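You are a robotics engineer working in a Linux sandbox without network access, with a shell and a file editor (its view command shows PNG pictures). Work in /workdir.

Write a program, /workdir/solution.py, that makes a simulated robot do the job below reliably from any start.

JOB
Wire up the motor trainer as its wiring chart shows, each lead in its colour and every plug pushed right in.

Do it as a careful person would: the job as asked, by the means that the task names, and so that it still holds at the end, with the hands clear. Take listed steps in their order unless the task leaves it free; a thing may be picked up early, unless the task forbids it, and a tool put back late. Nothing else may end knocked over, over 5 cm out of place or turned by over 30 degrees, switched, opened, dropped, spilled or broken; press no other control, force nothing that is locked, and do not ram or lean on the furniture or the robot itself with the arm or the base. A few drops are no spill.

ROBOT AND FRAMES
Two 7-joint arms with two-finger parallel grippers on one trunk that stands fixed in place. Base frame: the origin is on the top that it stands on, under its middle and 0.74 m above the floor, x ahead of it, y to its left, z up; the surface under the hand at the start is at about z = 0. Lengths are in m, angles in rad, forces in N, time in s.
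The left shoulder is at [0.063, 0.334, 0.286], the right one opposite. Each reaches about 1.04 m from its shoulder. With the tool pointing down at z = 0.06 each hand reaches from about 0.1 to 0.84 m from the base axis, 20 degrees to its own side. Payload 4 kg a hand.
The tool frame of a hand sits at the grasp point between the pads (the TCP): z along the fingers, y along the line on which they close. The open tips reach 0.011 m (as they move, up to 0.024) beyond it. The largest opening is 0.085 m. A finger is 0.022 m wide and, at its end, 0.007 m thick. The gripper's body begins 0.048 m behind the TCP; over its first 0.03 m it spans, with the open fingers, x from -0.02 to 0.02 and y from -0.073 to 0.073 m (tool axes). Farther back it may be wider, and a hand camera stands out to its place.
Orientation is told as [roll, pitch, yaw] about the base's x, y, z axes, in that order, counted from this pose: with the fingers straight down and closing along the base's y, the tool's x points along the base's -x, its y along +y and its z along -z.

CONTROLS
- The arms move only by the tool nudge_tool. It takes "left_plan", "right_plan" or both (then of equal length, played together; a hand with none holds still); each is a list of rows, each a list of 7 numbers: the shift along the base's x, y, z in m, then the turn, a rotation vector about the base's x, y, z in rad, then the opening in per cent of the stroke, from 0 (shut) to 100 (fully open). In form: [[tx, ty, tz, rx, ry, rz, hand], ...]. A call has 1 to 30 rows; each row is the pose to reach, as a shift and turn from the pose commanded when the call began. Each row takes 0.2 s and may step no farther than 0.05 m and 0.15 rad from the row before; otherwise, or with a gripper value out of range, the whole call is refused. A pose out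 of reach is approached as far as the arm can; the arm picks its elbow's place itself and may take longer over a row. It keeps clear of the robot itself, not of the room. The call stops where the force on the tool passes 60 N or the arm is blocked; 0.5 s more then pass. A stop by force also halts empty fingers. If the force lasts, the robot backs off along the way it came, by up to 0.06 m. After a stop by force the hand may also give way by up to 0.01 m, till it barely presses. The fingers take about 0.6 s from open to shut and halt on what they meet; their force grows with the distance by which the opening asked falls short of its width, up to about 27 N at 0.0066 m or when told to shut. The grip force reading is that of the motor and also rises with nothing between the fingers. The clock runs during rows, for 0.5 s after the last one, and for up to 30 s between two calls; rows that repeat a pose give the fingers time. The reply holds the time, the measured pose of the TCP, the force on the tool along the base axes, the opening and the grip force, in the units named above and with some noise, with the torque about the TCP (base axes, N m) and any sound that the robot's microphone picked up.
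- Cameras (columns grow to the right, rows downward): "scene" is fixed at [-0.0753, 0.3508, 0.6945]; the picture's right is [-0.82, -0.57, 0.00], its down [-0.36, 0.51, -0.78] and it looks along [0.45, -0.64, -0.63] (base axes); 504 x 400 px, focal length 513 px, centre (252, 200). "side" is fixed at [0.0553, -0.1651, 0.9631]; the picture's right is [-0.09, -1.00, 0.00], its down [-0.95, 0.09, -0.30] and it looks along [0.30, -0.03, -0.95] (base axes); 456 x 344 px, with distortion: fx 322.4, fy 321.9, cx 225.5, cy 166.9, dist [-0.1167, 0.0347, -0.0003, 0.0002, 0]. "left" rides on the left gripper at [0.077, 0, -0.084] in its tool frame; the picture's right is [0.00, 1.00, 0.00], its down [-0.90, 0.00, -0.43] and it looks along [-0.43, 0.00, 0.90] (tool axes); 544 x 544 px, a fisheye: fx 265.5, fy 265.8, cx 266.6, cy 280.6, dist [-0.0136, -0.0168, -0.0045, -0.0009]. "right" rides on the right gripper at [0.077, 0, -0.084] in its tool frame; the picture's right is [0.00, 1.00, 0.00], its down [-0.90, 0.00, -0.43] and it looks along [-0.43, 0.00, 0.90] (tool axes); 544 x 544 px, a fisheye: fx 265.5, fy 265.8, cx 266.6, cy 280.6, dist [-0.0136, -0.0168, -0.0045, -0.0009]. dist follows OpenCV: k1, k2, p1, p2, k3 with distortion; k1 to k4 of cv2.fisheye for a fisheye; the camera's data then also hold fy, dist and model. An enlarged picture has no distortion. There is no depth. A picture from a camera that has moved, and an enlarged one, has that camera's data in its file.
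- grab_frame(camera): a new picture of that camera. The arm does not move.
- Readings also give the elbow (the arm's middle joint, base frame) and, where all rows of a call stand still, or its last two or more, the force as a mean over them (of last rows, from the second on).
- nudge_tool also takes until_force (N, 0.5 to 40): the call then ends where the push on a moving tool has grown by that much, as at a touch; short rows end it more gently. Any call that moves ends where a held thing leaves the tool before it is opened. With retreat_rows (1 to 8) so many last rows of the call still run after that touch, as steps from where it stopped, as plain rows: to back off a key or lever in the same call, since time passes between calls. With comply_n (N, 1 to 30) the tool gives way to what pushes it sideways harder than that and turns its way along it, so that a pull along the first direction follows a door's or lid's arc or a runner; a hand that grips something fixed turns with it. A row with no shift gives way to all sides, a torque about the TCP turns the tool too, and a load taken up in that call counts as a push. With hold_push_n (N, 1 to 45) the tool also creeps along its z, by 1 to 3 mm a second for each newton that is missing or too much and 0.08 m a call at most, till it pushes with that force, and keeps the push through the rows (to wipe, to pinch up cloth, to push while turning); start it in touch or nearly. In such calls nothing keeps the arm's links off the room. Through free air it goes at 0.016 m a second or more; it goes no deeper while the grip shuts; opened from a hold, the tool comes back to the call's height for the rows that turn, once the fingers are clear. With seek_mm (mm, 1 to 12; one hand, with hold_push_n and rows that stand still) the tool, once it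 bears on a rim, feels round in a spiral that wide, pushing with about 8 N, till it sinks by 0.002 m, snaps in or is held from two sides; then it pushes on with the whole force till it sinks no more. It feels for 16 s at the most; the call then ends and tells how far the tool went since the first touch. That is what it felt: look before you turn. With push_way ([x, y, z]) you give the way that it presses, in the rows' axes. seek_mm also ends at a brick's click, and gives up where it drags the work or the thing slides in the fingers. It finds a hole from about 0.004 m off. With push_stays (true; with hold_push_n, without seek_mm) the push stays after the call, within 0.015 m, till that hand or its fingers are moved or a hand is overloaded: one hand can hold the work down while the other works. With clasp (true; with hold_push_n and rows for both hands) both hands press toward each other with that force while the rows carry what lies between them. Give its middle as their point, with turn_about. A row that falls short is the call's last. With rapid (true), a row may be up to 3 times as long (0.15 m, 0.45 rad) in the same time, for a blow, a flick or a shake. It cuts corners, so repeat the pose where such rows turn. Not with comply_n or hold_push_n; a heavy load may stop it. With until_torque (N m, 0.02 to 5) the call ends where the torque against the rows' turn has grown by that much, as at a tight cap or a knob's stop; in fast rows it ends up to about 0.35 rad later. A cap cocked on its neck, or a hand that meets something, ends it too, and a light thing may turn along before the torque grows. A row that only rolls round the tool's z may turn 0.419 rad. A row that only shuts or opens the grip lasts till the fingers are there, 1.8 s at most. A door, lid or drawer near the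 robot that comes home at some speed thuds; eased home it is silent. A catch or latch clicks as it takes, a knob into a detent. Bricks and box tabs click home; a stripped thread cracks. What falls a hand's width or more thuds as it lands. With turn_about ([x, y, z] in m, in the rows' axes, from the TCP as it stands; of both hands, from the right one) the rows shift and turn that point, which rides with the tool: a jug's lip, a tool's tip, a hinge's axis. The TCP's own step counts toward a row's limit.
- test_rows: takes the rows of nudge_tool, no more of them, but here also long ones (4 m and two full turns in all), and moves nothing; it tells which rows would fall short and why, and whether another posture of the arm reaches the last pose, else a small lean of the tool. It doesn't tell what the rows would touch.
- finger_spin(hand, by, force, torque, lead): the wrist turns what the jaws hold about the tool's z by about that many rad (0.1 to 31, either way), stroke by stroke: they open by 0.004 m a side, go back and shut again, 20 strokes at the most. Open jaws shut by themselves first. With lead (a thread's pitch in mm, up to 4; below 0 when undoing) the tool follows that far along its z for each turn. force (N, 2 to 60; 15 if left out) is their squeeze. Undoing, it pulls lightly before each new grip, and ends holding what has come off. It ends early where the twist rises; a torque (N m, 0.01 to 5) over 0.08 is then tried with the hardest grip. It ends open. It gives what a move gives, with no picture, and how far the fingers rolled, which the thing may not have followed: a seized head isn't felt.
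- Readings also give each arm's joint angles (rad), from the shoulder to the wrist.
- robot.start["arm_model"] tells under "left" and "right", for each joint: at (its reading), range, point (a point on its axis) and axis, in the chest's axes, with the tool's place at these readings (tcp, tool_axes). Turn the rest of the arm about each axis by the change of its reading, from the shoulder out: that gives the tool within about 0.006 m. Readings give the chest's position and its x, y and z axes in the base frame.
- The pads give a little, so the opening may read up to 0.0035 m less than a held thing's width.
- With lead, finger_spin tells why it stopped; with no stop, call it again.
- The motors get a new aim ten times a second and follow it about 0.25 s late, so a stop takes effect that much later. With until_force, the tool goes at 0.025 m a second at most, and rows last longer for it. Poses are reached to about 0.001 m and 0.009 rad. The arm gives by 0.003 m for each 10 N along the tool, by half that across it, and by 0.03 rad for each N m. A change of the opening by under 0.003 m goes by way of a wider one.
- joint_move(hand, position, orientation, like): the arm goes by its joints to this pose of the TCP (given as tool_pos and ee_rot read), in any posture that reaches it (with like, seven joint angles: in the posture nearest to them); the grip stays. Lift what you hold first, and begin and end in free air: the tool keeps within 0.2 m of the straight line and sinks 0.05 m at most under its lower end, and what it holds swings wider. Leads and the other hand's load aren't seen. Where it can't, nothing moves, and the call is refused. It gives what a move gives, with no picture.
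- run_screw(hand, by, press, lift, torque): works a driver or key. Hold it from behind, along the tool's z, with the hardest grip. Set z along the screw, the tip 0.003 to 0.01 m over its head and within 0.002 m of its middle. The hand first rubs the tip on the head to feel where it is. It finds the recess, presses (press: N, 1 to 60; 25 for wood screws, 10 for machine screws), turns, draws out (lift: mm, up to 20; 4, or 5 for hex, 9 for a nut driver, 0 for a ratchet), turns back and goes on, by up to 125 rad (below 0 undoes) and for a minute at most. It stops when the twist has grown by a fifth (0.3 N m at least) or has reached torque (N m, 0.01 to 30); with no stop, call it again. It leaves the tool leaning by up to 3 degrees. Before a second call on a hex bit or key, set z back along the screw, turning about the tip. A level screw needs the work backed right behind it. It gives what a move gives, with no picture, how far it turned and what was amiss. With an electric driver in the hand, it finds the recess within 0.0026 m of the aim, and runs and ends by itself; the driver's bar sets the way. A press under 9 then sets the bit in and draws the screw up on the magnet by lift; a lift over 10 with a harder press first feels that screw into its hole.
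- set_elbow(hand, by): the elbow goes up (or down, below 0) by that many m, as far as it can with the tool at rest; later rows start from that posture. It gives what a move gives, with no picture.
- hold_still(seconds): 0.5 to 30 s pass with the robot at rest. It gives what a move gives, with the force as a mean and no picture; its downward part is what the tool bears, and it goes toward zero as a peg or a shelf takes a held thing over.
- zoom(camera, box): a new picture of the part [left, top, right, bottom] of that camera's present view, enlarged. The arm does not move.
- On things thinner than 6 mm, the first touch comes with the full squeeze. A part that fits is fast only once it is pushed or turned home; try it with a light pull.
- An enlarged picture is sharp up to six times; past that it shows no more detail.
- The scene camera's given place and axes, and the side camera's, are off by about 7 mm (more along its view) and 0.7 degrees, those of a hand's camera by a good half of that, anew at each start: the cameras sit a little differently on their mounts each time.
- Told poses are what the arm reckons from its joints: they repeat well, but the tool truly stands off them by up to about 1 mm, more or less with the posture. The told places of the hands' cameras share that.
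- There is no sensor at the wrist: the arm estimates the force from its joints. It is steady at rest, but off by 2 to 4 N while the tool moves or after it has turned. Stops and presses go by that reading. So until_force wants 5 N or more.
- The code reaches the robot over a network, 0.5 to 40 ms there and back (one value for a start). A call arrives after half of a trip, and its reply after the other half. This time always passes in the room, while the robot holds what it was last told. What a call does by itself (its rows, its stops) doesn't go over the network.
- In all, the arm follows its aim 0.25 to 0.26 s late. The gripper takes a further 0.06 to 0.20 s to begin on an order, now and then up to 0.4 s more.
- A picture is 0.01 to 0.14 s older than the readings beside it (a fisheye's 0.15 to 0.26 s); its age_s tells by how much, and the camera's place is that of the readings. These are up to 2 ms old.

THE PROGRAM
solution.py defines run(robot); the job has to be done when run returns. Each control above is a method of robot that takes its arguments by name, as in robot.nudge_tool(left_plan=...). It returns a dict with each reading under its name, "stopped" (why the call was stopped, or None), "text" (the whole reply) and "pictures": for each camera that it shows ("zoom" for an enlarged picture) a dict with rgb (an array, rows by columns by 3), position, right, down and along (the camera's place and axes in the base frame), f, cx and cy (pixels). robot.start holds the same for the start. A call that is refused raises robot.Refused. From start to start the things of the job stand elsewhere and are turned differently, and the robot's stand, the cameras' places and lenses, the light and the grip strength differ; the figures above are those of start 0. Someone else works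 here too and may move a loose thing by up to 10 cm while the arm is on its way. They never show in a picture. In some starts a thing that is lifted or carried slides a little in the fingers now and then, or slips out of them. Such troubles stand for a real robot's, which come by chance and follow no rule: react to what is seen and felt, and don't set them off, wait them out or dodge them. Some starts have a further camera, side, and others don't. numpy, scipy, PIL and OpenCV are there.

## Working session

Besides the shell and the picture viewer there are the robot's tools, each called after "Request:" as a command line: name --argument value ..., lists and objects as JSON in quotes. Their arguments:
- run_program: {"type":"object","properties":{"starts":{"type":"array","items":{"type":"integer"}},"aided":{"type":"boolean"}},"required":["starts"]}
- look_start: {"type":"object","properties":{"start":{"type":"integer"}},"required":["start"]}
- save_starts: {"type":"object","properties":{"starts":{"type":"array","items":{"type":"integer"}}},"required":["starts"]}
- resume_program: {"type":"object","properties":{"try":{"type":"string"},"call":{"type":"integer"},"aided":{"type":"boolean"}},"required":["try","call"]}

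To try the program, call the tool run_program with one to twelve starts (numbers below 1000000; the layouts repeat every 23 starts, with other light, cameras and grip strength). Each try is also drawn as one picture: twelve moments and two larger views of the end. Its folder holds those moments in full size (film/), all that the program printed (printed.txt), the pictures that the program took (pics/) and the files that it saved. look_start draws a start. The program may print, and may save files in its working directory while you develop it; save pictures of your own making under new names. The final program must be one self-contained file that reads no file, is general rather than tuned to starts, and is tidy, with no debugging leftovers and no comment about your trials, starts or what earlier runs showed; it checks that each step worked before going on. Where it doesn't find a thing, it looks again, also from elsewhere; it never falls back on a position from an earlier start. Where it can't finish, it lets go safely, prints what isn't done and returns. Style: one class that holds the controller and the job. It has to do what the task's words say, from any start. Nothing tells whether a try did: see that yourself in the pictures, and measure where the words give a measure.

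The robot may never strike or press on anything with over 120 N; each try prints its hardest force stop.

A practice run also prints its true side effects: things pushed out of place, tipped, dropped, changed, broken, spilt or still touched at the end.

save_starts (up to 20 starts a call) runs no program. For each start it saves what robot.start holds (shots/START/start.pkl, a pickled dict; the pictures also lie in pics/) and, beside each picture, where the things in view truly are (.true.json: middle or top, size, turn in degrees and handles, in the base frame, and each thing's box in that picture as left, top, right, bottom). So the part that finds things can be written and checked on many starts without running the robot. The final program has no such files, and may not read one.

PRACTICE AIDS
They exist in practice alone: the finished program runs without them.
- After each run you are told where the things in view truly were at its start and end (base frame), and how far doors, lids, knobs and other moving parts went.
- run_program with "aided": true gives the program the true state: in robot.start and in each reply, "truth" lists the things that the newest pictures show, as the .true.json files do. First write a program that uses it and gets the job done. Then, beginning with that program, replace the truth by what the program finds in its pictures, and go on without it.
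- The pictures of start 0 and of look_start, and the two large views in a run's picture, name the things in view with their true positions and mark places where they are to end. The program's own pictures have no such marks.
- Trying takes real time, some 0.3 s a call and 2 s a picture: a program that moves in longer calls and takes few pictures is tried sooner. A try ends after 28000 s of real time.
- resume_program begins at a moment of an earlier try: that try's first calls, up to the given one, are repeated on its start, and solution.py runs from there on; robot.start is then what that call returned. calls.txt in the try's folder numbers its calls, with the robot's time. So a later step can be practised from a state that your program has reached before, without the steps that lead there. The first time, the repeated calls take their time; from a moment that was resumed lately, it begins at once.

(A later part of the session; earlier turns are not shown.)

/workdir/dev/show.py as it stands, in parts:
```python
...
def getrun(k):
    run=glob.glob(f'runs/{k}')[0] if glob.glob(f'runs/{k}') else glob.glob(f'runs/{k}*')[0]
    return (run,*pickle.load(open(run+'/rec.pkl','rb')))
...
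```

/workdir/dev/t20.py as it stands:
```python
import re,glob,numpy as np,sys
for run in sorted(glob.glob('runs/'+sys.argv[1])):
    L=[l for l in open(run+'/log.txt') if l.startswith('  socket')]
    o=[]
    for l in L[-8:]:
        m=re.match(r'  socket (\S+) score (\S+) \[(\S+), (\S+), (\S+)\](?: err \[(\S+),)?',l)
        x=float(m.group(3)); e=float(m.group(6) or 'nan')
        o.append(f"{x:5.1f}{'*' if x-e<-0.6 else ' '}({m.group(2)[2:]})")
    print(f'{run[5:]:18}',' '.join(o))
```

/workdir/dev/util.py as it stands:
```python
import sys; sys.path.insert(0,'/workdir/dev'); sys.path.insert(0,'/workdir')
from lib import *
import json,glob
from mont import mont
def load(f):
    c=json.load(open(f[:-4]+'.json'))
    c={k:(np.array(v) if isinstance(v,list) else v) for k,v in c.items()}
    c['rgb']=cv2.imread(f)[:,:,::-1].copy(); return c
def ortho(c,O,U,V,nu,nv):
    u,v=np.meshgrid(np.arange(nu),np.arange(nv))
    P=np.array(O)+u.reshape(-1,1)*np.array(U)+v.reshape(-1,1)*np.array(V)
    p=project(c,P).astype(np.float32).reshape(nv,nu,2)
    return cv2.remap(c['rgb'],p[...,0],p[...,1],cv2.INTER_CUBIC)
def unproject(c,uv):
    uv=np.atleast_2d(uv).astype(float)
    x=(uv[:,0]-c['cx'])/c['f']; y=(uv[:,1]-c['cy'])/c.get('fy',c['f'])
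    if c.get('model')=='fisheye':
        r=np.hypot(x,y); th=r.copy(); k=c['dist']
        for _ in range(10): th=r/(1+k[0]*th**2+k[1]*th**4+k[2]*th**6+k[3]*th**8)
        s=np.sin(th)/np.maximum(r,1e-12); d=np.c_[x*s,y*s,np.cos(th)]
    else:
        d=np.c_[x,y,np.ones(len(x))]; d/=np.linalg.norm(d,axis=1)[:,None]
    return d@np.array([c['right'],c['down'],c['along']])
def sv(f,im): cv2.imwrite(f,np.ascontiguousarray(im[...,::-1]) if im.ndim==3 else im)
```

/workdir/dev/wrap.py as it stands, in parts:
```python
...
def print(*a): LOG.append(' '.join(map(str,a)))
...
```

Request:
run_program --starts '[276757,589319,242866,110742,211480,933718,932999,672808,193275,201621,4990,10309]'

```text
start 276757: the program ran to its end; ended at 375 s after 247 calls; force stops 0; side effects: none; picture: runs/018_start276757/film.png
truly, at the start (base frame, m): black lead middle [0.247, 0.063, 0.003]; black plug middle [0.34, 0.101, 0.006], turned -83.0 degrees; black plug middle [0.346, 0.048, 0.006], turned -83.0 degrees; red lead middle [0.182, -0.095, 0.003]; red plug middle [0.281, -0.073, 0.006], turned -93.0 degrees; red plug middle [0.278, -0.127, 0.006], turned -93.0 degrees; blue lead middle [0.203, -0.189, 0.003]; blue plug middle [0.301, -0.169, 0.006], turned -94.0 degrees; blue plug middle [0.297, -0.222, 0.006], turned -94.0 degrees; yellow lead middle [0.214, -0.344, 0.003]; yellow plug middle [0.304, -0.3, 0.006], turned -79.0 degrees; yellow plug middle [0.314, -0.353, 0.006], turned -79.0 degrees; wiring chart middle [0.598, -0.121, 0.133], turned -88.0 degrees; training arm turntable middle [0.325, 0.234, 0.079], turned to 40.0 degrees (shut -60.0, open 60.0); blue upper arm middle [0.298, 0.267, 0.131], turned to 43.0 degrees (shut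 30.0, open 120.0)
truly, at the end (base frame, m): black lead middle [0.288, -0.07, 0.022]; black plug middle [0.382, -0.025, 0.036], turned -90.0 degrees; black plug middle [0.382, -0.115, 0.036], turned -90.0 degrees; red lead middle [0.288, -0.035, 0.02]; red plug middle [0.382, 0.01, 0.036], turned -90.0 degrees; red plug middle [0.382, -0.08, 0.036], turned -90.0 degrees; blue lead middle [0.287, -0.218, 0.021]; blue plug middle [0.382, -0.19, 0.036], turned -90.0 degrees; blue plug middle [0.382, -0.245, 0.036], turned -90.0 degrees; yellow lead middle [0.291, -0.217, 0.02]; yellow plug middle [0.382, -0.155, 0.036], turned -90.0 degrees; yellow plug middle [0.382, -0.28, 0.036], turned -90.0 degrees
truly, parts that move: training arm turntable turns from -60 (shut) to 60 (open) degrees: 40 at the start, 40 to 40 on the way, 40 at the end; blue upper arm turns from 30 (shut) to 120 (open) degrees: 43 at the start, 43 to 43 on the way, 43 at the end; green forearm turns from -105 (shut) to 20 (open) degrees: -96 at the start, -96 to -96 on the way, -96 at the end
all eight plugs are in | seeks 0 pops 0 refused 0

start 589319: the program ran to its end; ended at 379 s after 252 calls; force stops 0; side effects: none; picture: runs/018_start589319/film.png
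truly, at the start (base frame, m): black lead middle [0.188, 0.119, 0.003]; black plug middle [0.288, 0.129, 0.006], turned -100.0 degrees; black plug middle [0.279, 0.076, 0.006], turned -100.0 degrees; red lead middle [0.25, 0.041, 0.003]; red plug middle [0.349, 0.065, 0.006], turned -95.0 degrees; red plug middle [0.344, 0.011, 0.006], turned -95.0 degrees; blue lead middle [0.204, -0.106, 0.003]; blue plug middle [0.304, -0.098, 0.006], turned -101.0 degrees; blue plug middle [0.294, -0.151, 0.006], turned -101.0 degrees; yellow lead middle [0.209, -0.227, 0.003]; yellow plug middle [0.308, -0.21, 0.006], turned -96.0 degrees; yellow plug middle [0.302, -0.264, 0.006], turned -96.0 degrees; wiring chart middle [0.599, -0.086, 0.133], turned -89.0 degrees; training arm turntable middle [0.325, 0.284, 0.079], turned to 40.0 degrees (shut -60.0, open 60.0); blue upper arm middle [0.298, 0.317, 0.131], turned to 43.0 degrees (shut 30.0, open 120.0); green forearm middle [0.267, 0.354, 0.163], turned to -96.0 degrees (shut -105.0, open 20.0)
truly, at the end (base frame, m): black lead middle [0.288, -0.02, 0.022]; black plug middle [0.382, 0.025, 0.036], turned -90.0 degrees; black plug middle [0.382, -0.065, 0.036], turned -90.0 degrees; red lead middle [0.288, 0.01, 0.02]; red plug middle [0.382, 0.06, 0.036], turned -90.0 degrees; red plug middle [0.382, -0.03, 0.036], turned -90.0 degrees; blue lead middle [0.287, -0.168, 0.021]; blue plug middle [0.382, -0.14, 0.036], turned -90.0 degrees; blue plug middle [0.382, -0.195, 0.036], turned -90.0 degrees; yellow lead middle [0.291, -0.167, 0.019]; yellow plug middle [0.382, -0.105, 0.036], turned -90.0 degrees; yellow plug middle [0.382, -0.23, 0.036], turned -90.0 degrees
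truly, parts that move: training arm turntable turns from -60 (shut) to 60 (open) degrees: 40 at the start, 40 to 40 on the way, 40 at the end; blue upper arm turns from 30 (shut) to 120 (open) degrees: 43 at the start, 43 to 43 on the way, 43 at the end; green forearm turns from -105 (shut) to 20 (open) degrees: -96 at the start, -96 to -96 on the way, -96 at the end; orange claw turns from -80 (shut) to 80 (open) degrees: 45 at the start, 45 to 45 on the way, 45 at the end
all eight plugs are in | seeks 0 pops 0 refused 0

start 242866: the program ran to its end; ended at 366 s after 257 calls; force stops 0; side effects: none; picture: runs/018_start242866/film.png
truly, at the start (base frame, m): black lead middle [0.152, 0.036, 0.004]; black plug middle [0.249, 0.062, 0.006], turned -89.0 degrees; black plug middle [0.25, 0.008, 0.006], turned -91.0 degrees; red lead middle [0.225, 0.016, 0.003]; red plug middle [0.324, 0.029, 0.006], turned -98.0 degrees; red plug middle [0.317, -0.025, 0.006], turned -98.0 degrees; blue lead middle [0.229, -0.071, 0.003]; blue plug middle [0.329, -0.061, 0.006], turned -100.0 degrees; blue plug middle [0.32, -0.114, 0.006], turned -100.0 degrees; yellow lead middle [0.231, -0.196, 0.003]; yellow plug middle [0.329, -0.221, 0.006], turned -120.0 degrees; yellow plug middle [0.302, -0.268, 0.006], turned -120.0 degrees; wiring chart middle [0.597, -0.095, 0.133], turned -90.0 degrees
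truly, at the end (base frame, m): black lead middle [0.288, -0.019, 0.019]; black plug middle [0.382, 0.025, 0.036], turned -90.0 degrees; black plug middle [0.382, -0.065, 0.036], turned -90.0 degrees; red lead middle [0.288, 0.02, 0.02]; red plug middle [0.382, 0.06, 0.036], turned -90.0 degrees; red plug middle [0.382, -0.03, 0.036], turned -91.0 degrees; blue lead middle [0.287, -0.167, 0.019]; blue plug middle [0.382, -0.14, 0.036], turned -90.0 degrees; blue plug middle [0.382, -0.195, 0.036], turned -90.0 degrees; yellow lead middle [0.29, -0.168, 0.022]; yellow plug middle [0.382, -0.105, 0.036], turned -90.0 degrees; yellow plug middle [0.382, -0.23, 0.036], turned -90.0 degrees
truly, parts that move: training arm turntable turns from -60 (shut) to 60 (open) degrees: 40 at the start, 40 to 40 on the way, 40 at the end; blue upper arm turns from 30 (shut) to 120 (open) degrees: 43 at the start, 43 to 43 on the way, 43 at the end; green forearm turns from -105 (shut) to 20 (open) degrees: -96 at the start, -96 to -96 on the way, -96 at the end; orange claw turns from -80 (shut) to 80 (open) degrees: 45 at the start, 45 to 45 on the way, 45 at the end
all eight plugs are in | seeks 0 pops 0 refused 0

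start 110742: the program ran to its end; ended at 374 s after 256 calls; force stops 0; side effects: none; picture: runs/018_start110742/film.png
truly, at the start (base frame, m): black lead middle [0.148, -0.009, 0.004]; black plug middle [0.24, 0.033, 0.006], turned -81.0 degrees; black plug middle [0.248, -0.021, 0.006], turned -81.0 degrees; red lead middle [0.23, -0.024, 0.003]; red plug middle [0.322, 0.018, 0.006], turned -81.0 degrees; red plug middle [0.33, -0.035, 0.006], turned -81.0 degrees; blue lead middle [0.241, -0.115, 0.003]; blue plug middle [0.34, -0.099, 0.006], turned -97.0 degrees; blue plug middle [0.334, -0.153, 0.006], turned -97.0 degrees; yellow lead middle [0.243, -0.308, 0.003]; yellow plug middle [0.338, -0.273, 0.006], turned -85.0 degrees; yellow plug middle [0.342, -0.327, 0.006], turned -85.0 degrees; wiring chart middle [0.597, -0.145, 0.133], turned -90.0 degrees; training arm turntable middle [0.325, 0.234, 0.079], turned to 40.0 degrees (shut -60.0, open 60.0)
truly, at the end (base frame, m): black lead middle [0.288, -0.07, 0.021]; black plug middle [0.382, -0.025, 0.036], turned -91.0 degrees; black plug middle [0.382, -0.115, 0.036], turned -90.0 degrees; red lead middle [0.288, -0.035, 0.019]; red plug middle [0.382, 0.01, 0.036], turned -90.0 degrees; red plug middle [0.382, -0.08, 0.036], turned -90.0 degrees; blue lead middle [0.287, -0.218, 0.021]; blue plug middle [0.382, -0.19, 0.036], turned -91.0 degrees; blue plug middle [0.382, -0.245, 0.036], turned -90.0 degrees; yellow lead middle [0.291, -0.217, 0.019]; yellow plug middle [0.382, -0.155, 0.036], turned -90.0 degrees; yellow plug middle [0.382, -0.28, 0.036], turned -90.0 degrees
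truly, parts that move: training arm turntable turns from -60 (shut) to 60 (open) degrees: 40 at the start, 40 to 40 on the way, 40 at the end; blue upper arm turns from 30 (shut) to 120 (open) degrees: 43 at the start, 43 to 43 on the way, 43 at the end; green forearm turns from -105 (shut) to 20 (open) degrees: -96 at the start, -96 to -96 on the way, -96 at the end
all eight plugs are in | seeks 0 pops 0 refused 0

start 211480: the program ran to its end; ended at 402 s after 266 calls; force stops 0; side effects: none; picture: runs/018_start211480/film.png
truly, at the start (base frame, m): black lead middle [0.242, 0.06, 0.003]; black plug middle [0.33, 0.109, 0.006], turned -76.0 degrees; black plug middle [0.342, 0.057, 0.006], turned -76.0 degrees; red lead middle [0.222, -0.081, 0.003]; red plug middle [0.308, -0.025, 0.006], turned -69.0 degrees; red plug middle [0.32, -0.075, 0.006], turned -71.0 degrees; blue lead middle [0.215, -0.16, 0.003]; blue plug middle [0.306, -0.124, 0.006], turned -83.0 degrees; blue plug middle [0.316, -0.171, 0.006], turned -86.0 degrees; yellow lead middle [0.209, -0.288, 0.003]; yellow plug middle [0.294, -0.235, 0.006], turned -74.0 degrees; yellow plug middle [0.31, -0.287, 0.006], turned -74.0 degrees; wiring chart middle [0.597, -0.095, 0.133], turned -90.0 degrees; blue upper arm middle [0.298, 0.317, 0.131], turned to 43.0 degrees (shut 30.0, open 120.0); training arm turntable middle [0.325, 0.284, 0.079], turned to 40.0 degrees (shut -60.0, open 60.0); green forearm middle [0.267, 0.354, 0.163], turned to -96.0 degrees (shut -105.0, open 20.0)
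truly, at the end (base frame, m): black lead middle [0.288, -0.015, 0.022]; black plug middle [0.382, 0.025, 0.036], turned -90.0 degrees; black plug middle [0.382, -0.065, 0.036], turned -90.0 degrees; red lead middle [0.288, 0.014, 0.019]; red plug middle [0.382, 0.06, 0.036], turned -90.0 degrees; red plug middle [0.382, -0.03, 0.036], turned -90.0 degrees; blue lead middle [0.287, -0.168, 0.021]; blue plug middle [0.382, -0.14, 0.036], turned -90.0 degrees; blue plug middle [0.382, -0.195, 0.036], turned -90.0 degrees; yellow lead middle [0.291, -0.167, 0.019]; yellow plug middle [0.382, -0.105, 0.036], turned -90.0 degrees; yellow plug middle [0.382, -0.23, 0.036], turned -90.0 degrees
truly, parts that move: blue upper arm turns from 30 (shut) to 120 (open) degrees: 43 at the start, 43 to 43 on the way, 43 at the end; training arm turntable turns from -60 (shut) to 60 (open) degrees: 40 at the start, 40 to 40 on the way, 40 at the end; green forearm turns from -105 (shut) to 20 (open) degrees: -96 at the start, -96 to -96 on the way, -96 at the end
setback: the red plug had to be set aside first
all eight plugs are in | seeks 0 pops 0 refused 0

start 933718: the program ran to its end; ended at 374 s after 248 calls; force stops 0; side effects: none; picture: runs/018_start933718/film.png
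truly, at the start (base frame, m): black lead middle [0.233, 0.003, 0.003]; black plug middle [0.334, -0.005, 0.006], turned -110.0 degrees; black plug middle [0.315, -0.055, 0.006], turned -110.0 degrees; red lead middle [0.189, -0.178, 0.003]; red plug middle [0.267, -0.115, 0.006], turned -66.0 degrees; red plug middle [0.288, -0.164, 0.006], turned -66.0 degrees; blue lead middle [0.251, -0.28, 0.003]; blue plug middle [0.344, -0.242, 0.006], turned -83.0 degrees; blue plug middle [0.351, -0.295, 0.006], turned -83.0 degrees; yellow lead middle [0.222, -0.404, 0.003]; yellow plug middle [0.304, -0.347, 0.006], turned -71.0 degrees; yellow plug middle [0.322, -0.398, 0.006], turned -71.0 degrees; wiring chart middle [0.594, -0.199, 0.133], turned -92.0 degrees; blue upper arm middle [0.298, 0.218, 0.131], turned to 43.0 degrees (shut 30.0, open 120.0); training arm turntable middle [0.325, 0.184, 0.079], turned to 40.0 degrees (shut -60.0, open 60.0); green forearm middle [0.267, 0.254, 0.163], turned to -96.0 degrees (shut -105.0, open 20.0)
truly, at the end (base frame, m): black lead middle [0.288, -0.12, 0.022]; black plug middle [0.382, -0.075, 0.036], turned -90.0 degrees; black plug middle [0.382, -0.165, 0.036], turned -90.0 degrees; red lead middle [0.288, -0.085, 0.02]; red plug middle [0.382, -0.04, 0.036], turned -90.0 degrees; red plug middle [0.382, -0.13, 0.036], turned -90.0 degrees; blue lead middle [0.287, -0.267, 0.02]; blue plug middle [0.382, -0.24, 0.036], turned -90.0 degrees; blue plug middle [0.382, -0.295, 0.036], turned -90.0 degrees; yellow lead middle [0.29, -0.267, 0.023]; yellow plug middle [0.382, -0.205, 0.036], turned -90.0 degrees; yellow plug middle [0.382, -0.33, 0.036], turned -90.0 degrees
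truly, parts that move: blue upper arm turns from 30 (shut) to 120 (open) degrees: 43 at the start, 43 to 43 on the way, 43 at the end; training arm turntable turns from -60 (shut) to 60 (open) degrees: 40 at the start, 40 to 40 on the way, 40 at the end; green forearm turns from -105 (shut) to 20 (open) degrees: -96 at the start, -96 to -96 on the way, -96 at the end; orange claw turns from -80 (shut) to 80 (open) degrees: 45 at the start, 45 to 45 on the way, 45 at the end
all eight plugs are in | seeks 0 pops 0 refused 0

start 932999: the program ran to its end; ended at 374 s after 248 calls; force stops 0; side effects: none; picture: runs/018_start932999/film.png
truly, at the start (base frame, m): black lead middle [0.197, 0.03, 0.003]; black plug middle [0.283, 0.083, 0.006], turned -74.0 degrees; black plug middle [0.298, 0.031, 0.006], turned -74.0 degrees; red lead middle [0.246, -0.049, 0.003]; red plug middle [0.346, -0.032, 0.006], turned -96.0 degrees; red plug middle [0.34, -0.086, 0.006], turned -96.0 degrees; blue lead middle [0.205, -0.167, 0.003]; blue plug middle [0.3, -0.135, 0.006], turned -87.0 degrees; blue plug middle [0.303, -0.189, 0.006], turned -87.0 degrees; yellow lead middle [0.244, -0.281, 0.003]; yellow plug middle [0.344, -0.27, 0.006], turned -99.0 degrees; yellow plug middle [0.335, -0.324, 0.006], turned -99.0 degrees; wiring chart middle [0.594, -0.093, 0.133], turned -88.0 degrees; training arm turntable middle [0.325, 0.284, 0.079], turned to 40.0 degrees (shut -60.0, open 60.0); blue upper arm middle [0.298, 0.317, 0.131], turned to 43.0 degrees (shut 30.0, open 120.0)
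truly, at the end (base frame, m): black lead middle [0.289, -0.011, 0.021]; black plug middle [0.382, 0.025, 0.036], turned -90.0 degrees; black plug middle [0.382, -0.065, 0.036], turned -90.0 degrees; red lead middle [0.29, 0.003, 0.02]; red plug middle [0.382, 0.06, 0.036], turned -90.0 degrees; red plug middle [0.382, -0.03, 0.036], turned -90.0 degrees; blue lead middle [0.287, -0.167, 0.02]; blue plug middle [0.382, -0.14, 0.036], turned -90.0 degrees; blue plug middle [0.382, -0.195, 0.036], turned -90.0 degrees; yellow lead middle [0.29, -0.167, 0.022]; yellow plug middle [0.382, -0.105, 0.036], turned -90.0 degrees; yellow plug middle [0.382, -0.23, 0.036], turned -89.0 degrees
truly, parts that move: training arm turntable turns from -60 (shut) to 60 (open) degrees: 40 at the start, 40 to 40 on the way, 40 at the end; blue upper arm turns from 30 (shut) to 120 (open) degrees: 43 at the start, 43 to 43 on the way, 43 at the end; green forearm turns from -105 (shut) to 20 (open) degrees: -96 at the start, -96 to -96 on the way, -96 at the end; orange claw turns from -80 (shut) to 80 (open) degrees: 45 at the start, 45 to 45 on the way, 45 at the end
all eight plugs are in | seeks 0 pops 0 refused 0

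start 672808: the program ran to its end; ended at 376 s after 248 calls; force stops 0; side effects: none; picture: runs/018_start672808/film.png
truly, at the start (base frame, m): black lead middle [0.251, 0.04, 0.003]; black plug middle [0.318, 0.115, 0.006], turned -57.0 degrees; black plug middle [0.347, 0.069, 0.006], turned -57.0 degrees; red lead middle [0.203, -0.014, 0.004]; red plug middle [0.298, 0.018, 0.006], turned -86.0 degrees; red plug middle [0.301, -0.036, 0.006], turned -87.0 degrees; blue lead middle [0.223, -0.085, 0.003]; blue plug middle [0.323, -0.094, 0.006], turned -111.0 degrees; blue plug middle [0.303, -0.145, 0.006], turned -111.0 degrees; yellow lead middle [0.19, -0.288, 0.003]; yellow plug middle [0.28, -0.244, 0.006], turned -79.0 degrees; yellow plug middle [0.29, -0.297, 0.006], turned -79.0 degrees; wiring chart middle [0.599, -0.099, 0.133], turned -90.0 degrees; blue upper arm middle [0.298, 0.317, 0.131], turned to 43.0 degrees (shut 30.0, open 120.0); training arm turntable middle [0.325, 0.284, 0.079], turned to 40.0 degrees (shut -60.0, open 60.0)
truly, at the end (base frame, m): black lead middle [0.288, -0.02, 0.022]; black plug middle [0.382, 0.025, 0.036], turned -90.0 degrees; black plug middle [0.382, -0.065, 0.036], turned -90.0 degrees; red lead middle [0.288, 0.015, 0.019]; red plug middle [0.382, 0.06, 0.036], turned -90.0 degrees; red plug middle [0.382, -0.03, 0.036], turned -90.0 degrees; blue lead middle [0.287, -0.168, 0.02]; blue plug middle [0.382, -0.14, 0.036], turned -90.0 degrees; blue plug middle [0.382, -0.195, 0.036], turned -90.0 degrees; yellow lead middle [0.29, -0.168, 0.023]; yellow plug middle [0.382, -0.105, 0.036], turned -90.0 degrees; yellow plug middle [0.382, -0.23, 0.036], turned -90.0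 degrees
truly, parts that move: blue upper arm turns from 30 (shut) to 120 (open) degrees: 43 at the start, 43 to 43 on the way, 43 at the end; training arm turntable turns from -60 (shut) to 60 (open) degrees: 40 at the start, 40 to 40 on the way, 40 at the end; green forearm turns from -105 (shut) to 20 (open) degrees: -96 at the start, -96 to -96 on the way, -96 at the end
all eight plugs are in | seeks 0 pops 0 refused 0

start 193275: the program ran to its end; ended at 404 s after 269 calls; force stops 0; side effects: none; picture: runs/018_start193275/film.png
truly, at the start (base frame, m): black lead middle [0.284, 0.08, 0.003]; black plug middle [0.384, 0.074, 0.006], turned -109.0 degrees; black plug middle [0.366, 0.023, 0.006], turned -109.0 degrees; red lead middle [0.274, -0.053, 0.003]; red plug middle [0.369, -0.02, 0.006], turned -86.0 degrees; red plug middle [0.372, -0.074, 0.006], turned -86.0 degrees; blue lead middle [0.241, -0.117, 0.003]; blue plug middle [0.341, -0.123, 0.006], turned -109.0 degrees; blue plug middle [0.323, -0.174, 0.006], turned -110.0 degrees; yellow lead middle [0.29, -0.254, 0.003]; yellow plug middle [0.39, -0.24, 0.006], turned -98.0 degrees; yellow plug middle [0.382, -0.294, 0.006], turned -98.0 degrees; wiring chart middle [0.647, -0.095, 0.133], turned -90.0 degrees; training arm turntable middle [0.375, 0.284, 0.079], turned to 40.0 degrees (shut -60.0, open 60.0); blue upper arm middle [0.348, 0.317, 0.131], turned to 43.0 degrees (shut 30.0, open 120.0); green forearm middle [0.317, 0.354, 0.163], turned to -96.0 degrees (shut -105.0, open 20.0)
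truly, at the end (base frame, m): black lead middle [0.34, -0.007, 0.02]; black plug middle [0.432, 0.025, 0.036], turned -90.0 degrees; black plug middle [0.432, -0.065, 0.036], turned -90.0 degrees; red lead middle [0.338, 0.007, 0.021]; red plug middle [0.432, 0.06, 0.036], turned -90.0 degrees; red plug middle [0.432, -0.03, 0.036], turned -90.0 degrees; blue lead middle [0.34, -0.175, 0.025]; blue plug middle [0.432, -0.14, 0.036], turned -90.0 degrees; blue plug middle [0.432, -0.195, 0.036], turned -90.0 degrees; yellow lead middle [0.341, -0.172, 0.021]; yellow plug middle [0.432, -0.105, 0.036], turned -90.0 degrees; yellow plug middle [0.432, -0.23, 0.036], turned -90.0 degrees
truly, parts that move: training arm turntable turns from -60 (shut) to 60 (open) degrees: 40 at the start, 40 to 40 on the way, 40 at the end; blue upper arm turns from 30 (shut) to 120 (open) degrees: 43 at the start, 43 to 43 on the way, 43 at the end; green forearm turns from -105 (shut) to 20 (open) degrees: -96 at the start, -96 to -96 on the way, -96 at the end
setback: the red plug had to be set aside first
all eight plugs are in | seeks 0 pops 0 refused 0

start 201621: the program ran to its end; ended at 375 s after 249 calls; force stops 0; side effects: none; picture: runs/018_start201621/film.png
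truly, at the start (base frame, m): black lead middle [0.181, 0.016, 0.003]; black plug middle [0.272, 0.059, 0.006], turned -80.0 degrees; black plug middle [0.281, 0.005, 0.006], turned -80.0 degrees; red lead middle [0.249, -0.05, 0.003]; red plug middle [0.349, -0.044, 0.006], turned -102.0 degrees; red plug middle [0.338, -0.096, 0.006], turned -102.0 degrees; blue lead middle [0.229, -0.18, 0.003]; blue plug middle [0.329, -0.17, 0.006], turned -100.0 degrees; blue plug middle [0.319, -0.224, 0.006], turned -100.0 degrees; yellow lead middle [0.192, -0.283, 0.003]; yellow plug middle [0.29, -0.303, 0.006], turned -117.0 degrees; yellow plug middle [0.266, -0.351, 0.006], turned -117.0 degrees; wiring chart middle [0.597, -0.145, 0.133], turned -90.0 degrees; training arm turntable middle [0.325, 0.234, 0.079], turned to 40.0 degrees (shut -60.0, open 60.0); blue upper arm middle [0.298, 0.268, 0.131], turned to 43.0 degrees (shut 30.0, open 120.0)
truly, at the end (base frame, m): black lead middle [0.288, -0.07, 0.021]; black plug middle [0.382, -0.025, 0.036], turned -90.0 degrees; black plug middle [0.382, -0.115, 0.036], turned -90.0 degrees; red lead middle [0.288, -0.035, 0.02]; red plug middle [0.382, 0.01, 0.036], turned -90.0 degrees; red plug middle [0.382, -0.08, 0.036], turned -90.0 degrees; blue lead middle [0.287, -0.218, 0.02]; blue plug middle [0.382, -0.19, 0.036], turned -90.0 degrees; blue plug middle [0.382, -0.245, 0.036], turned -90.0 degrees; yellow lead middle [0.29, -0.217, 0.023]; yellow plug middle [0.382, -0.155, 0.036], turned -90.0 degrees; yellow plug middle [0.382, -0.28, 0.036], turned -90.0 degrees
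truly, parts that move: training arm turntable turns from -60 (shut) to 60 (open) degrees: 40 at the start, 40 to 40 on the way, 40 at the end; blue upper arm turns from 30 (shut) to 120 (open) degrees: 43 at the start, 43 to 43 on the way, 43 at the end; green forearm turns from -105 (shut) to 20 (open) degrees: -96 at the start, -96 to -96 on the way, -96 at the end; orange claw turns from -80 (shut) to 80 (open) degrees: 45 at the start, 45 to 45 on the way, 45 at the end
all eight plugs are in | seeks 0 pops 0 refused 0

start 4990: the program ran to its end; ended at 362 s after 248 calls; force stops 0; side effects: none; picture: runs/018_start4990/film.png
truly, at the start (base frame, m): black lead middle [0.162, 0.055, 0.003]; black plug middle [0.261, 0.072, 0.006], turned -96.0 degrees; black plug middle [0.256, 0.018, 0.006], turned -96.0 degrees; red lead middle [0.19, -0.034, 0.003]; red plug middle [0.289, -0.017, 0.006], turned -96.0 degrees; red plug middle [0.284, -0.07, 0.006], turned -96.0 degrees; blue lead middle [0.118, -0.118, 0.003]; blue plug middle [0.214, -0.088, 0.006], turned -88.0 degrees; blue plug middle [0.215, -0.142, 0.006], turned -88.0 degrees; yellow lead middle [0.178, -0.176, 0.003]; yellow plug middle [0.282, -0.189, 0.006], turned -126.0 degrees; yellow plug middle [0.25, -0.233, 0.006], turned -126.0 degrees; wiring chart middle [0.55, -0.076, 0.133], turned -89.0 degrees
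truly, at the end (base frame, m): black lead middle [0.239, -0.011, 0.021]; black plug middle [0.332, 0.025, 0.036], turned -90.0 degrees; black plug middle [0.332, -0.065, 0.036], turned -90.0 degrees; red lead middle [0.24, 0.003, 0.019]; red plug middle [0.332, 0.06, 0.036], turned -90.0 degrees; red plug middle [0.332, -0.03, 0.036], turned -90.0 degrees; blue lead middle [0.237, -0.167, 0.022]; blue plug middle [0.332, -0.14, 0.036], turned -90.0 degrees; blue plug middle [0.332, -0.195, 0.036], turned -90.0 degrees; yellow lead middle [0.243, -0.179, 0.02]; yellow plug middle [0.332, -0.105, 0.036], turned -90.0 degrees; yellow plug middle [0.332, -0.23, 0.036], turned -90.0 degrees
truly, parts that move: training arm turntable turns from -60 (shut) to 60 (open) degrees: 40 at the start, 40 to 40 on the way, 40 at the end; blue upper arm turns from 30 (shut) to 120 (open) degrees: 43 at the start, 43 to 43 on the way, 43 at the end; green forearm turns from -105 (shut) to 20 (open) degrees: -96 at the start, -96 to -96 on the way, -96 at the end
all eight plugs are in | seeks 0 pops 0 refused 0

start 10309: the program ran to its end; ended at 383 s after 260 calls; force stops 0; side effects: none; picture: runs/018_start10309/film.png
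truly, at the start (base frame, m): black lead middle [0.25, 0.038, 0.003]; black plug middle [0.343, 0.076, 0.006], turned -83.0 degrees; black plug middle [0.349, 0.022, 0.006], turned -83.0 degrees; red lead middle [0.171, -0.056, 0.003]; red plug middle [0.265, -0.02, 0.006], turned -85.0 degrees; red plug middle [0.27, -0.074, 0.006], turned -85.0 degrees; blue lead middle [0.231, -0.177, 0.003]; blue plug middle [0.327, -0.148, 0.006], turned -88.0 degrees; blue plug middle [0.328, -0.202, 0.006], turned -88.0 degrees; yellow lead middle [0.167, -0.238, 0.003]; yellow plug middle [0.268, -0.239, 0.006], turned -106.0 degrees; yellow plug middle [0.253, -0.291, 0.006], turned -106.0 degrees; wiring chart middle [0.598, -0.056, 0.133], turned -89.0 degrees; training arm turntable middle [0.325, 0.284, 0.079], turned to 40.0 degrees (shut -60.0, open 60.0); blue upper arm middle [0.298, 0.317, 0.131], turned to 43.0 degrees (shut 30.0, open 120.0); green forearm middle [0.267, 0.354, 0.163], turned to -96.0 degrees (shut -105.0, open 20.0)
truly, at the end (base frame, m): black lead middle [0.288, -0.019, 0.021]; black plug middle [0.382, 0.025, 0.036], turned -91.0 degrees; black plug middle [0.382, -0.065, 0.036], turned -90.0 degrees; red lead middle [0.294, 0.005, 0.017]; red plug middle [0.382, 0.06, 0.036], turned -90.0 degrees; red plug middle [0.382, -0.03, 0.036], turned -90.0 degrees; blue lead middle [0.287, -0.167, 0.02]; blue plug middle [0.382, -0.14, 0.036], turned -90.0 degrees; blue plug middle [0.382, -0.195, 0.036], turned -90.0 degrees; yellow lead middle [0.29, -0.167, 0.022]; yellow plug middle [0.382, -0.105, 0.036], turned -90.0 degrees; yellow plug middle [0.382, -0.23, 0.036], turned -90.0 degrees
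truly, parts that move: training arm turntable turns from -60 (shut) to 60 (open) degrees: 40 at the start, 40 to 40 on the way, 40 at the end; blue upper arm turns from 30 (shut) to 120 (open) degrees: 43 at the start, 43 to 43 on the way, 43 at the end; green forearm turns from -105 (shut) to 20 (open) degrees: -96 at the start, -96 to -96 on the way, -96 at the end; orange claw turns from -80 (shut) to 80 (open) degrees: 45 at the start, 45 to 45 on the way, 45 at the end
all eight plugs are in | seeks 1 pops 0 refused 0
```

```bash
cd /workdir; cat > dev/t22.py <<'E'
"""near misses in the logs of some runs"""
import re,glob,sys,numpy as np,ast
for run in sorted(glob.glob('runs/'+sys.argv[1])):
    L=open(run+'/log.txt').read().split('\n'); o=[]; n=0
    for l in L:
        m=re.match(r'   #(\d+)',l)
        if m: n=int(m.group(1))
        if l.startswith('  lineup'):
            h,a,b,t=[np.array(ast.literal_eval(x)) for x in re.findall(r'\[[^\]]*\]',l)]
            if np.abs(a-b)[[0,2]].max()>2.5 or np.abs(t).max()>6 or not h.any(): o.append(f'#{n} slide{(b-a).round(1).tolist()} turn{t.tolist()}'+('' if h.any() else ' nohole'))
        if l.startswith('  held') and float(l.split()[3])<0.62: o.append(f'#{n} {l.strip()[:24]}')
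        if l.startswith('  fit') and float(l.split()[3])<0.5: o.append(f'#{n} {l.strip()[:24]}')
        if m and 'stopped' in l: o.append(f"#{n} stop{re.search(r'{.*}',l).group(0)[-4:-1] if '{' in l else l[l.index('stopped'):][:90]}")
        if l.startswith('setback') or 'stands out' in l: o.append(f'#{n} {l[:60]}')
    print(run[5:],' | '.join(o))
E
python3 dev/t22.py '018*'; python3 dev/t20.py '018*'
```

```text
018_start10309 #229 stop: 6 | #236 stop 16 | #237 stop: 4
018_start110742 
018_start193275 #231 setback: the red plug had to be set aside first
018_start201621 
018_start211480 #226 stop: 6 | #228 setback: the red plug had to be set aside first
018_start242866 #2 stopstopped (right hand): the arm was blocked; the commanded pose is now the measured one'] | #189 slide[-5.0, 0.3, -0.1] turn[-0.0, -1.2, -0.3]
018_start276757 #83 slide[-3.1, 1.6, 0.6] turn[0.0, -1.1, 0.0] | #227 slide[-3.1, 2.0, 0.4] turn[-0.0, -0.6, -0.1]
018_start4990 
018_start589319 #133 slide[0.7, 1.5, 5.5] turn[0.0, 3.1, 0.1]
018_start672808 
018_start932999 
018_start933718 
018_start10309       0.8 (68)   0.8 (97)   0.7 (97)   0.7 (94)   0.6 (89)   0.7 (92)   0.7 (96)   0.7 (90)
018_start110742      0.5 (95)   0.6 (79)   0.5 (97)   0.6 (96)   0.2 (89)   0.3 (84)   0.3 (96)   0.1 (99)
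018_start193275      0.5 (97)   0.7 (95)   0.6 (97)   0.7 (94)   0.6 (91)   0.7 (79)   0.7 (94)   0.8 (92)
018_start201621      0.7 (81)   0.8 (97)   0.7 (97)   0.6 (95)   0.2 (86)   0.4 (82)   0.3 (95)   0.3 (96)
018_start211480      0.5 (80)   0.5 (81)   0.5 (97)   0.5 (96)   0.6 (87)   0.9 (83)   0.7 (93)   0.6 (97)
018_start242866      0.3 (84)   0.3 (95)   0.3 (95)   0.3 (93)   0.4 (88)   0.5 (95)   0.4 (95)   0.4 (98)
018_start276757      0.5 (90)   0.8 (77)   0.7 (97)   0.8 (95)   0.2 (88)   0.3 (77)   0.5 (96)   0.3 (97)
018_start4990        0.6 (90)   0.7 (97)   0.6 (97)   0.5 (94)   0.5 (82)   0.6 (94)   0.6 (91)   0.4 (96)
018_start589319      0.5 (75)   0.7 (81)   0.6 (97)   0.5 (95)   0.9 (85)   1.0 (81)   1.0 (91)   1.1 (95)
018_start672808      0.7 (84)   0.7 (75)   0.6 (95)   0.7 (91)   1.0 (88)   1.1 (77)   1.0 (95)   1.0 (97)
018_start932999      0.5 (92)   0.5 (78)   0.6 (98)   0.6 (95)   0.2 (89)   0.3 (97)   0.3 (69)   0.2 (91)
018_start933718     -0.1 (85)   0.1 (66)  -0.0 (99)  -0.0 (96)   1.0 (89)   1.2 (96)   1.2 (95)   1.2 (88)
```

```bash
cd /workdir; head -14 runs/018_start242866/log.txt | cut -c1-330; grep -l "blocked" runs/*/log.txt; cat > dev/t19.py <<'E'
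from show import *
run,rec,log=getrun('018_start242866')
for n,name,kw,r in log[:4]:
    print(n,name,kw); print(r.get('text','')[:900])
E
python3 dev/t19.py
```

```text
   #1 grab_frame
wall -0.45
   #2 joint r t=2.2 [0.4518, -0.3653, 0.4134] [0.049, -0.19, 0.114] F [-0.9, 2.9, -0.3] w 0.0848  ('q', [0.89, 0.079, 1.176, 1.501, -0.192, 1.454, -2.737], [0.1, -0.2, 0.0, 1.15, 0.0, 1.1, -2.7]) ['the right forearm leant on something, up to 34 N', 'stops so far: 1', 'stopped (right hand): the arm was blocked; the commanded pose
   #3 nudge r t=5.3 [0.4778, -0.3267, 0.5768] [0.049, -0.184, 0.116] F [-0.8, 1.2, -0.9] w 0.0851   ['stops so far: 1']
   #4 joint r t=8.7 [0.5039, -0.2837, 0.738] [-0.686, -0.928, 0.895] F [-1.5, 2.3, -1.2] w 0.0851  ('q', [0.068, -0.199, -0.023, 1.148, -0.01, 1.103, -2.695], [0.1, -0.2, 0.0, 1.15, 0.0, 1.1, -2.7]) ['stops so far: 1']
   #5 joint l t=11.7 [0.2999, -0.0401, 0.26] [0.002, -0.347, -0.002] F [0.7, 1.0, 0.8] w 0.0851  ('q', [0.974, 0.291, -0.318, 1.752, 0.49, 1.059, 1.635], [0.98, 0.29, -0.31, 1.76, 0.49, 1.06, 1.64]) ['stops so far: 1']
   #6 nudge l t=12.6 [0.3001, -0.0401, 0.26] [0.002, -0.347, 0.0] F [0.0, 0.4, 1.3] w 0.0851   ['stops so far: 1']
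   #7 grab_frame
   #8 joint l t=14.7 [0.4542, -0.0692, 0.3106] [0.002, -0.696, -0.009] F [-1.1, 0.6, 1.6] w 0.0851  ('q', [0.976, 0.391, -0.194, 1.606, 0.857, 1.007, 1.58], [0.99, 0.39, -0.18, 1.61, 0.86, 1.0, 1.58]) ['stops so far: 1']
   #9 nudge l t=15.6 [0.454, -0.0688, 0.3104] [0.002, -0.698, -0.007] F [-0.4, 0.7, 1.5] w 0.0851   ['stops so far: 1']
   #10 grab_frame
  dots 10 {'12V': 'red', '0V': 'black', 'V+': 'red', 'GND': 'black', 'A': 'yellow', 'B': 'blue', 'M1': 'blue', 'M2': 'yellow'}
   #11 joint l t=16.9 [0.4335, -0.1282, 0.3098] [0.003, -0.696, -0.009] F [-0.5, 0.3, 2.0] w 0.0851  ('q', [1.072, 0.496, -0.209, 1.443, 0.86, 1.121, 1.546], [1.07, 0.49, -0.2, 1.45, 0.86, 1.11, 1.55]) ['stops so far: 1']
   #12 nudge l t=17.8 [0.4339, -0.1283, 0.3103] [0.002, -0.698, -0.007] F [-0.1, 0.2, 1.6] w 0.0851   ['stops so far: 1']
runs/018_start242866/log.txt
1 grab_frame {'camera': 'right'}
taken
2 joint_move {'hand': 'right', 'position': [0.504231946673236, -0.28407167896182306, 0.7381386571331511], 'orientation': [-0.6883933409162901, -0.9310061187474812, 0.8979496088557768], 'like': [0.1, -0.2, 0.0, 1.15, 0.0, 1.1, -2.7]}
t: 2.2
left_tool_pos: [0.4591, -0.0179, 0.3887]
left_ee_rot: [0.0, 0.0, 0.0]
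left_wrist_force: [-0.2, 0.6, 0.0]
left_torque: [-0.13, -0.04, -0.01]
left_grip_width: 0.0851
left_gripper_force: 0.1
left_joint angles: [0.684, 0.552, -0.066, 0.85, 0.035, 1.742, 2.407]
left_elbow: [0.2341, 0.1951, 0.6448]
right_tool_pos: [0.4518, -0.3653, 0.4134]
right_ee_rot: [0.049, -0.19, 0.114]
right_wrist_force: [-0.9, 2.9, -0.3]
right_torque: [-0.15, -0.3, 0.05]
right_grip_width: 0.0848
right_gripper_force: 0.1
right_joint angles: [0.89, 0.079, 1.176, 1.501, -0.192, 1.454, -2.737]
right_elbow: [0.092, -0.3059, 0.7049]
the right forearm leant on something, up to 34 N
chest position: [-0.0001, -0.0001, 0.2857]
chest axes: [[1.0, -0.0001, 0.0], [0.0001, 1.0, 0.0], [0.0, 0.0, 1.0]]
stops so far: 1
stopped (right hand): the arm was blocked; the commanded pose is now the measured one
3 nudge_tool {'right_plan': [[0.004369328889436308, 0.0067690267531814174, 0.027061554761095896, 0.0, 0.0, 0.0, 99.99999999999999], [0.008738657778872672, 0.013538053506362835, 0.05412310952219185, 0.0, 0.0, 0.0, 99.99999999999999], [0.013107986668309035, 0.020307080259544252, 0.08118466428328774, 0.0, 0.0, 0.0, 99.99999999999999], [0.017477315557745343, 0.027076107012725614, 0.1082462190443837, 0.0, 0.0, 0.0, 99.99999999999999], [0.02184664444718165, 0.03384513376590703, 0.13530777380547954, 0.0, 0.0, 0.0, 99.99999999999999], [0.026215973336618015, 0.04061416051908845, 0.1623693285665755, 0.0, 0.0, 0.0, 99.99999999999999]]}
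t: 5.3
left_tool_pos: [0.459, -0.0176, 0.3889]
left_ee_rot: [-0.002, 0.0, 0.0]
left_wrist_force: [0.4, 0.2, 0.3]
left_torque: [0.0, -0.01, -0.17]
left_grip_width: 0.0851
left_gripper_force: 0.1
left_joint angles: [0.684, 0.55, -0.066, 0.85, 0.035, 1.74, 2.407]
left_elbow: [0.2341, 0.1951, 0.6448]
right_tool_pos: [0.4778, -0.3267, 0.5768]
right_ee_rot: [0.049, -0.184, 0.116]
right_wrist_force: [-0.8, 1.2, -0.9]
right_torque: [-0.31, -0.23, -0.1]
right_grip_width: 0.0851
right_gripper_force: 0.1
right_joint angles: [0.187, 0.274, 0.457, 0.663, -0.262, 2.059, -2.918]
right_elbow: [0.176, -0.3139, 0.6899]
right joints allow a turn about the tool's z of: [0.175, -6.109]
chest position: [-0.0001, -0.0001, 0.2857]
chest axes: [[1.0, 0.0, 0.0], [0.0, 1.0, 0.0], [0.0, 0.0, 1.0]]
stops so far: 1
4 joint_move {'hand': 'right', 'position': [0.504231946673236, -0.28407167896182306, 0.7381386571331511], 'orientation': [-0.6883933409162901, -0.9310061187474812, 0.8979496088557768], 'like': [0.1, -0.2, 0.0, 1.15, 0.0, 1.1, -2.7]}
t: 8.7
left_tool_pos: [0.4591, -0.0177, 0.3887]
left_ee_rot: [0.0, 0.0, 0.0]
left_wrist_force: [-0.2, -0.5, 0.3]
left_torque: [0.01, 0.03, -0.11]
left_grip_width: 0.0851
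left_gripper_force: 0.1
left_joint angles: [0.684, 0.552, -0.066, 0.85, 0.035, 1.742, 2.407]
left_elbow: [0.2341, 0.1951, 0.6448]
right_tool_pos: [0.5039, -0.2837, 0.738]
right_ee_rot: [-0.686, -0.928, 0.895]
right_wrist_force: [-1.5, 2.3, -1.2]
right_torque: [-0.48, -0.2, -0.46]
right_grip_width: 0.0851
right_gripper_force: 0.0
right_joint angles: [0.068, -0.199, -0.023, 1.148, -0.01, 1.103, -2.695]
right_elbow: [-0.0232, -0.3411, 0.6981]
chest position: [-0.0001, -0.0001, 0.2857]
chest axes: [[1.0, 0.0, 0.0], [0.0, 1.0, 0.0], [0.0, 0.0, 1.0]]
stops so far: 1
```

View /workdir/runs/018_start242866/film.png

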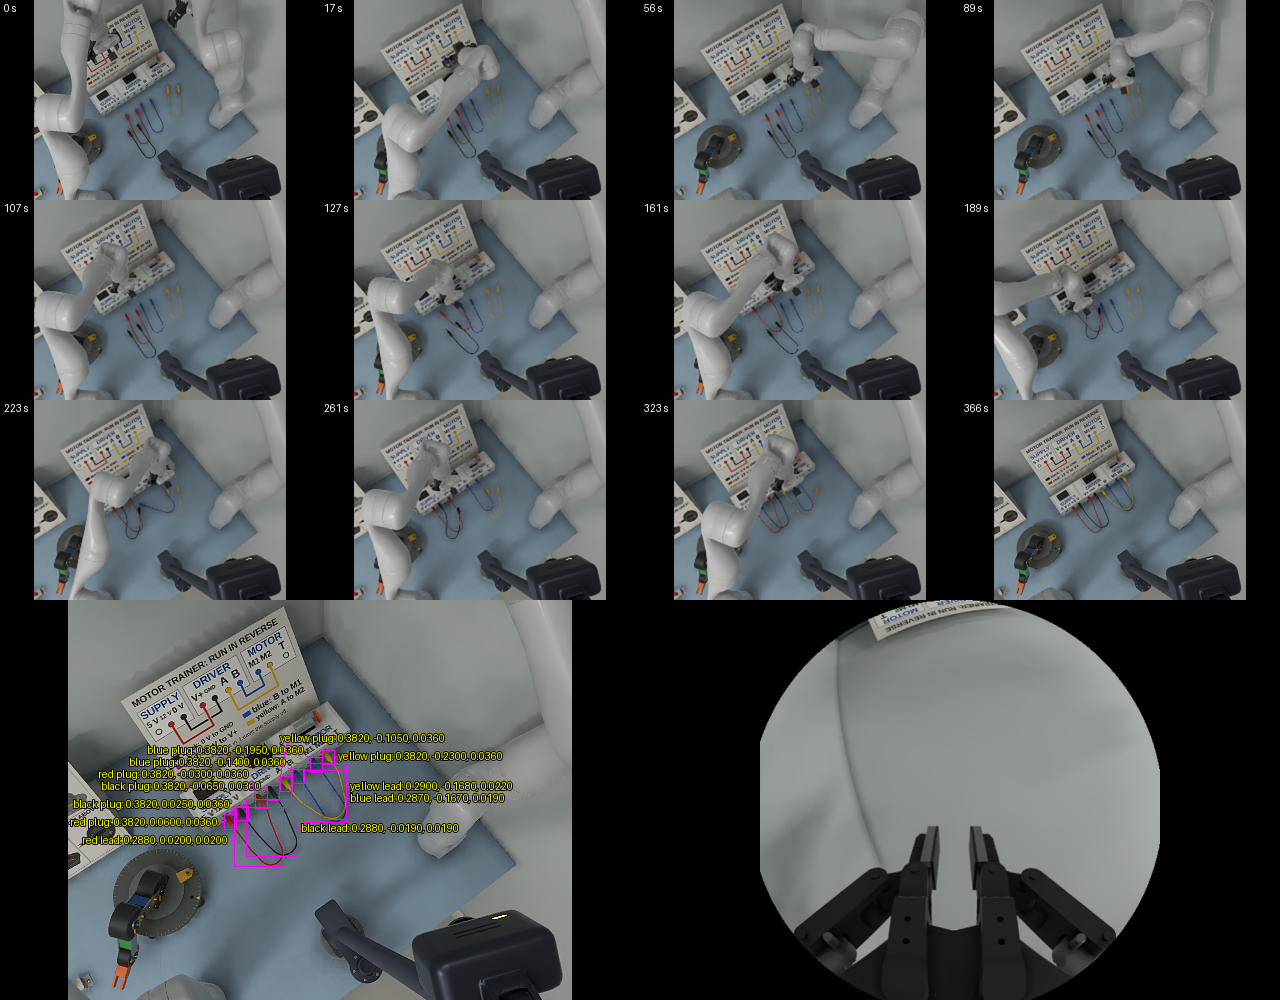

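```bash
cd /workdir; grep -l "leant\|stops so far" runs/*/log.txt; grep -h "leant" runs/*/log.txt | cut -c1-60,150-330 | head; cat runs/018_start242866/calls.txt | head -5 | cut -c1-200; ls runs/018_start242866/ runs/018_start242866/pics | head -30; ls shots | wc -l
```

```text
runs/015_start117/log.txt
runs/018_start242866/log.txt
   #37 nudge r t=67.1 [0.2977, -0.2299, 0.3] [-0.001, -0.101 19 N']
   #38 joint r t=73.3 [0.5051, -0.2837, 0.7387] [0.681, -0.9 2.695], [0.1, -0.2, 0.0, 1.15, 0.0, 1.1, 2.7]) ['the right upper arm leant on something, up to 12 N']
   #2 joint r t=2.2 [0.4518, -0.3653, 0.4134] [0.049, -0.19,.737], [0.1, -0.2, 0.0, 1.15, 0.0, 1.1, -2.7]) ['the right forearm leant on something, up to 34 N', 'stops so far: 1', 'stopped (right hand): the arm was blocked; the commanded pose
1 0.1 s grab_frame
2 2.2 s joint_move
3 5.3 s nudge_tool
4 8.7 s joint_move
5 11.7 s joint_move
runs/018_start242866/:
calls.txt
film
film.png
log.txt
pics
printed.txt
rec.pkl
solution.py

runs/018_start242866/pics:
000_left.json
000_left.png
000_right.json
000_right.png
000_scene.json
000_scene.png
000_side.json
000_side.png
001_right.json
001_right.png
009_left.json
009_left.png
012_left.json
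012_left.png
016_left.json
016_left.png
019_left.json
019_left.png
023_left.json
35
```

Request:
save_starts --starts '[242866]'

```text
shots/242866: start.pkl, pics/000_scene.true.json, pics/000_right.true.json, pics/000_left.true.json, pics/000_side.true.json
```

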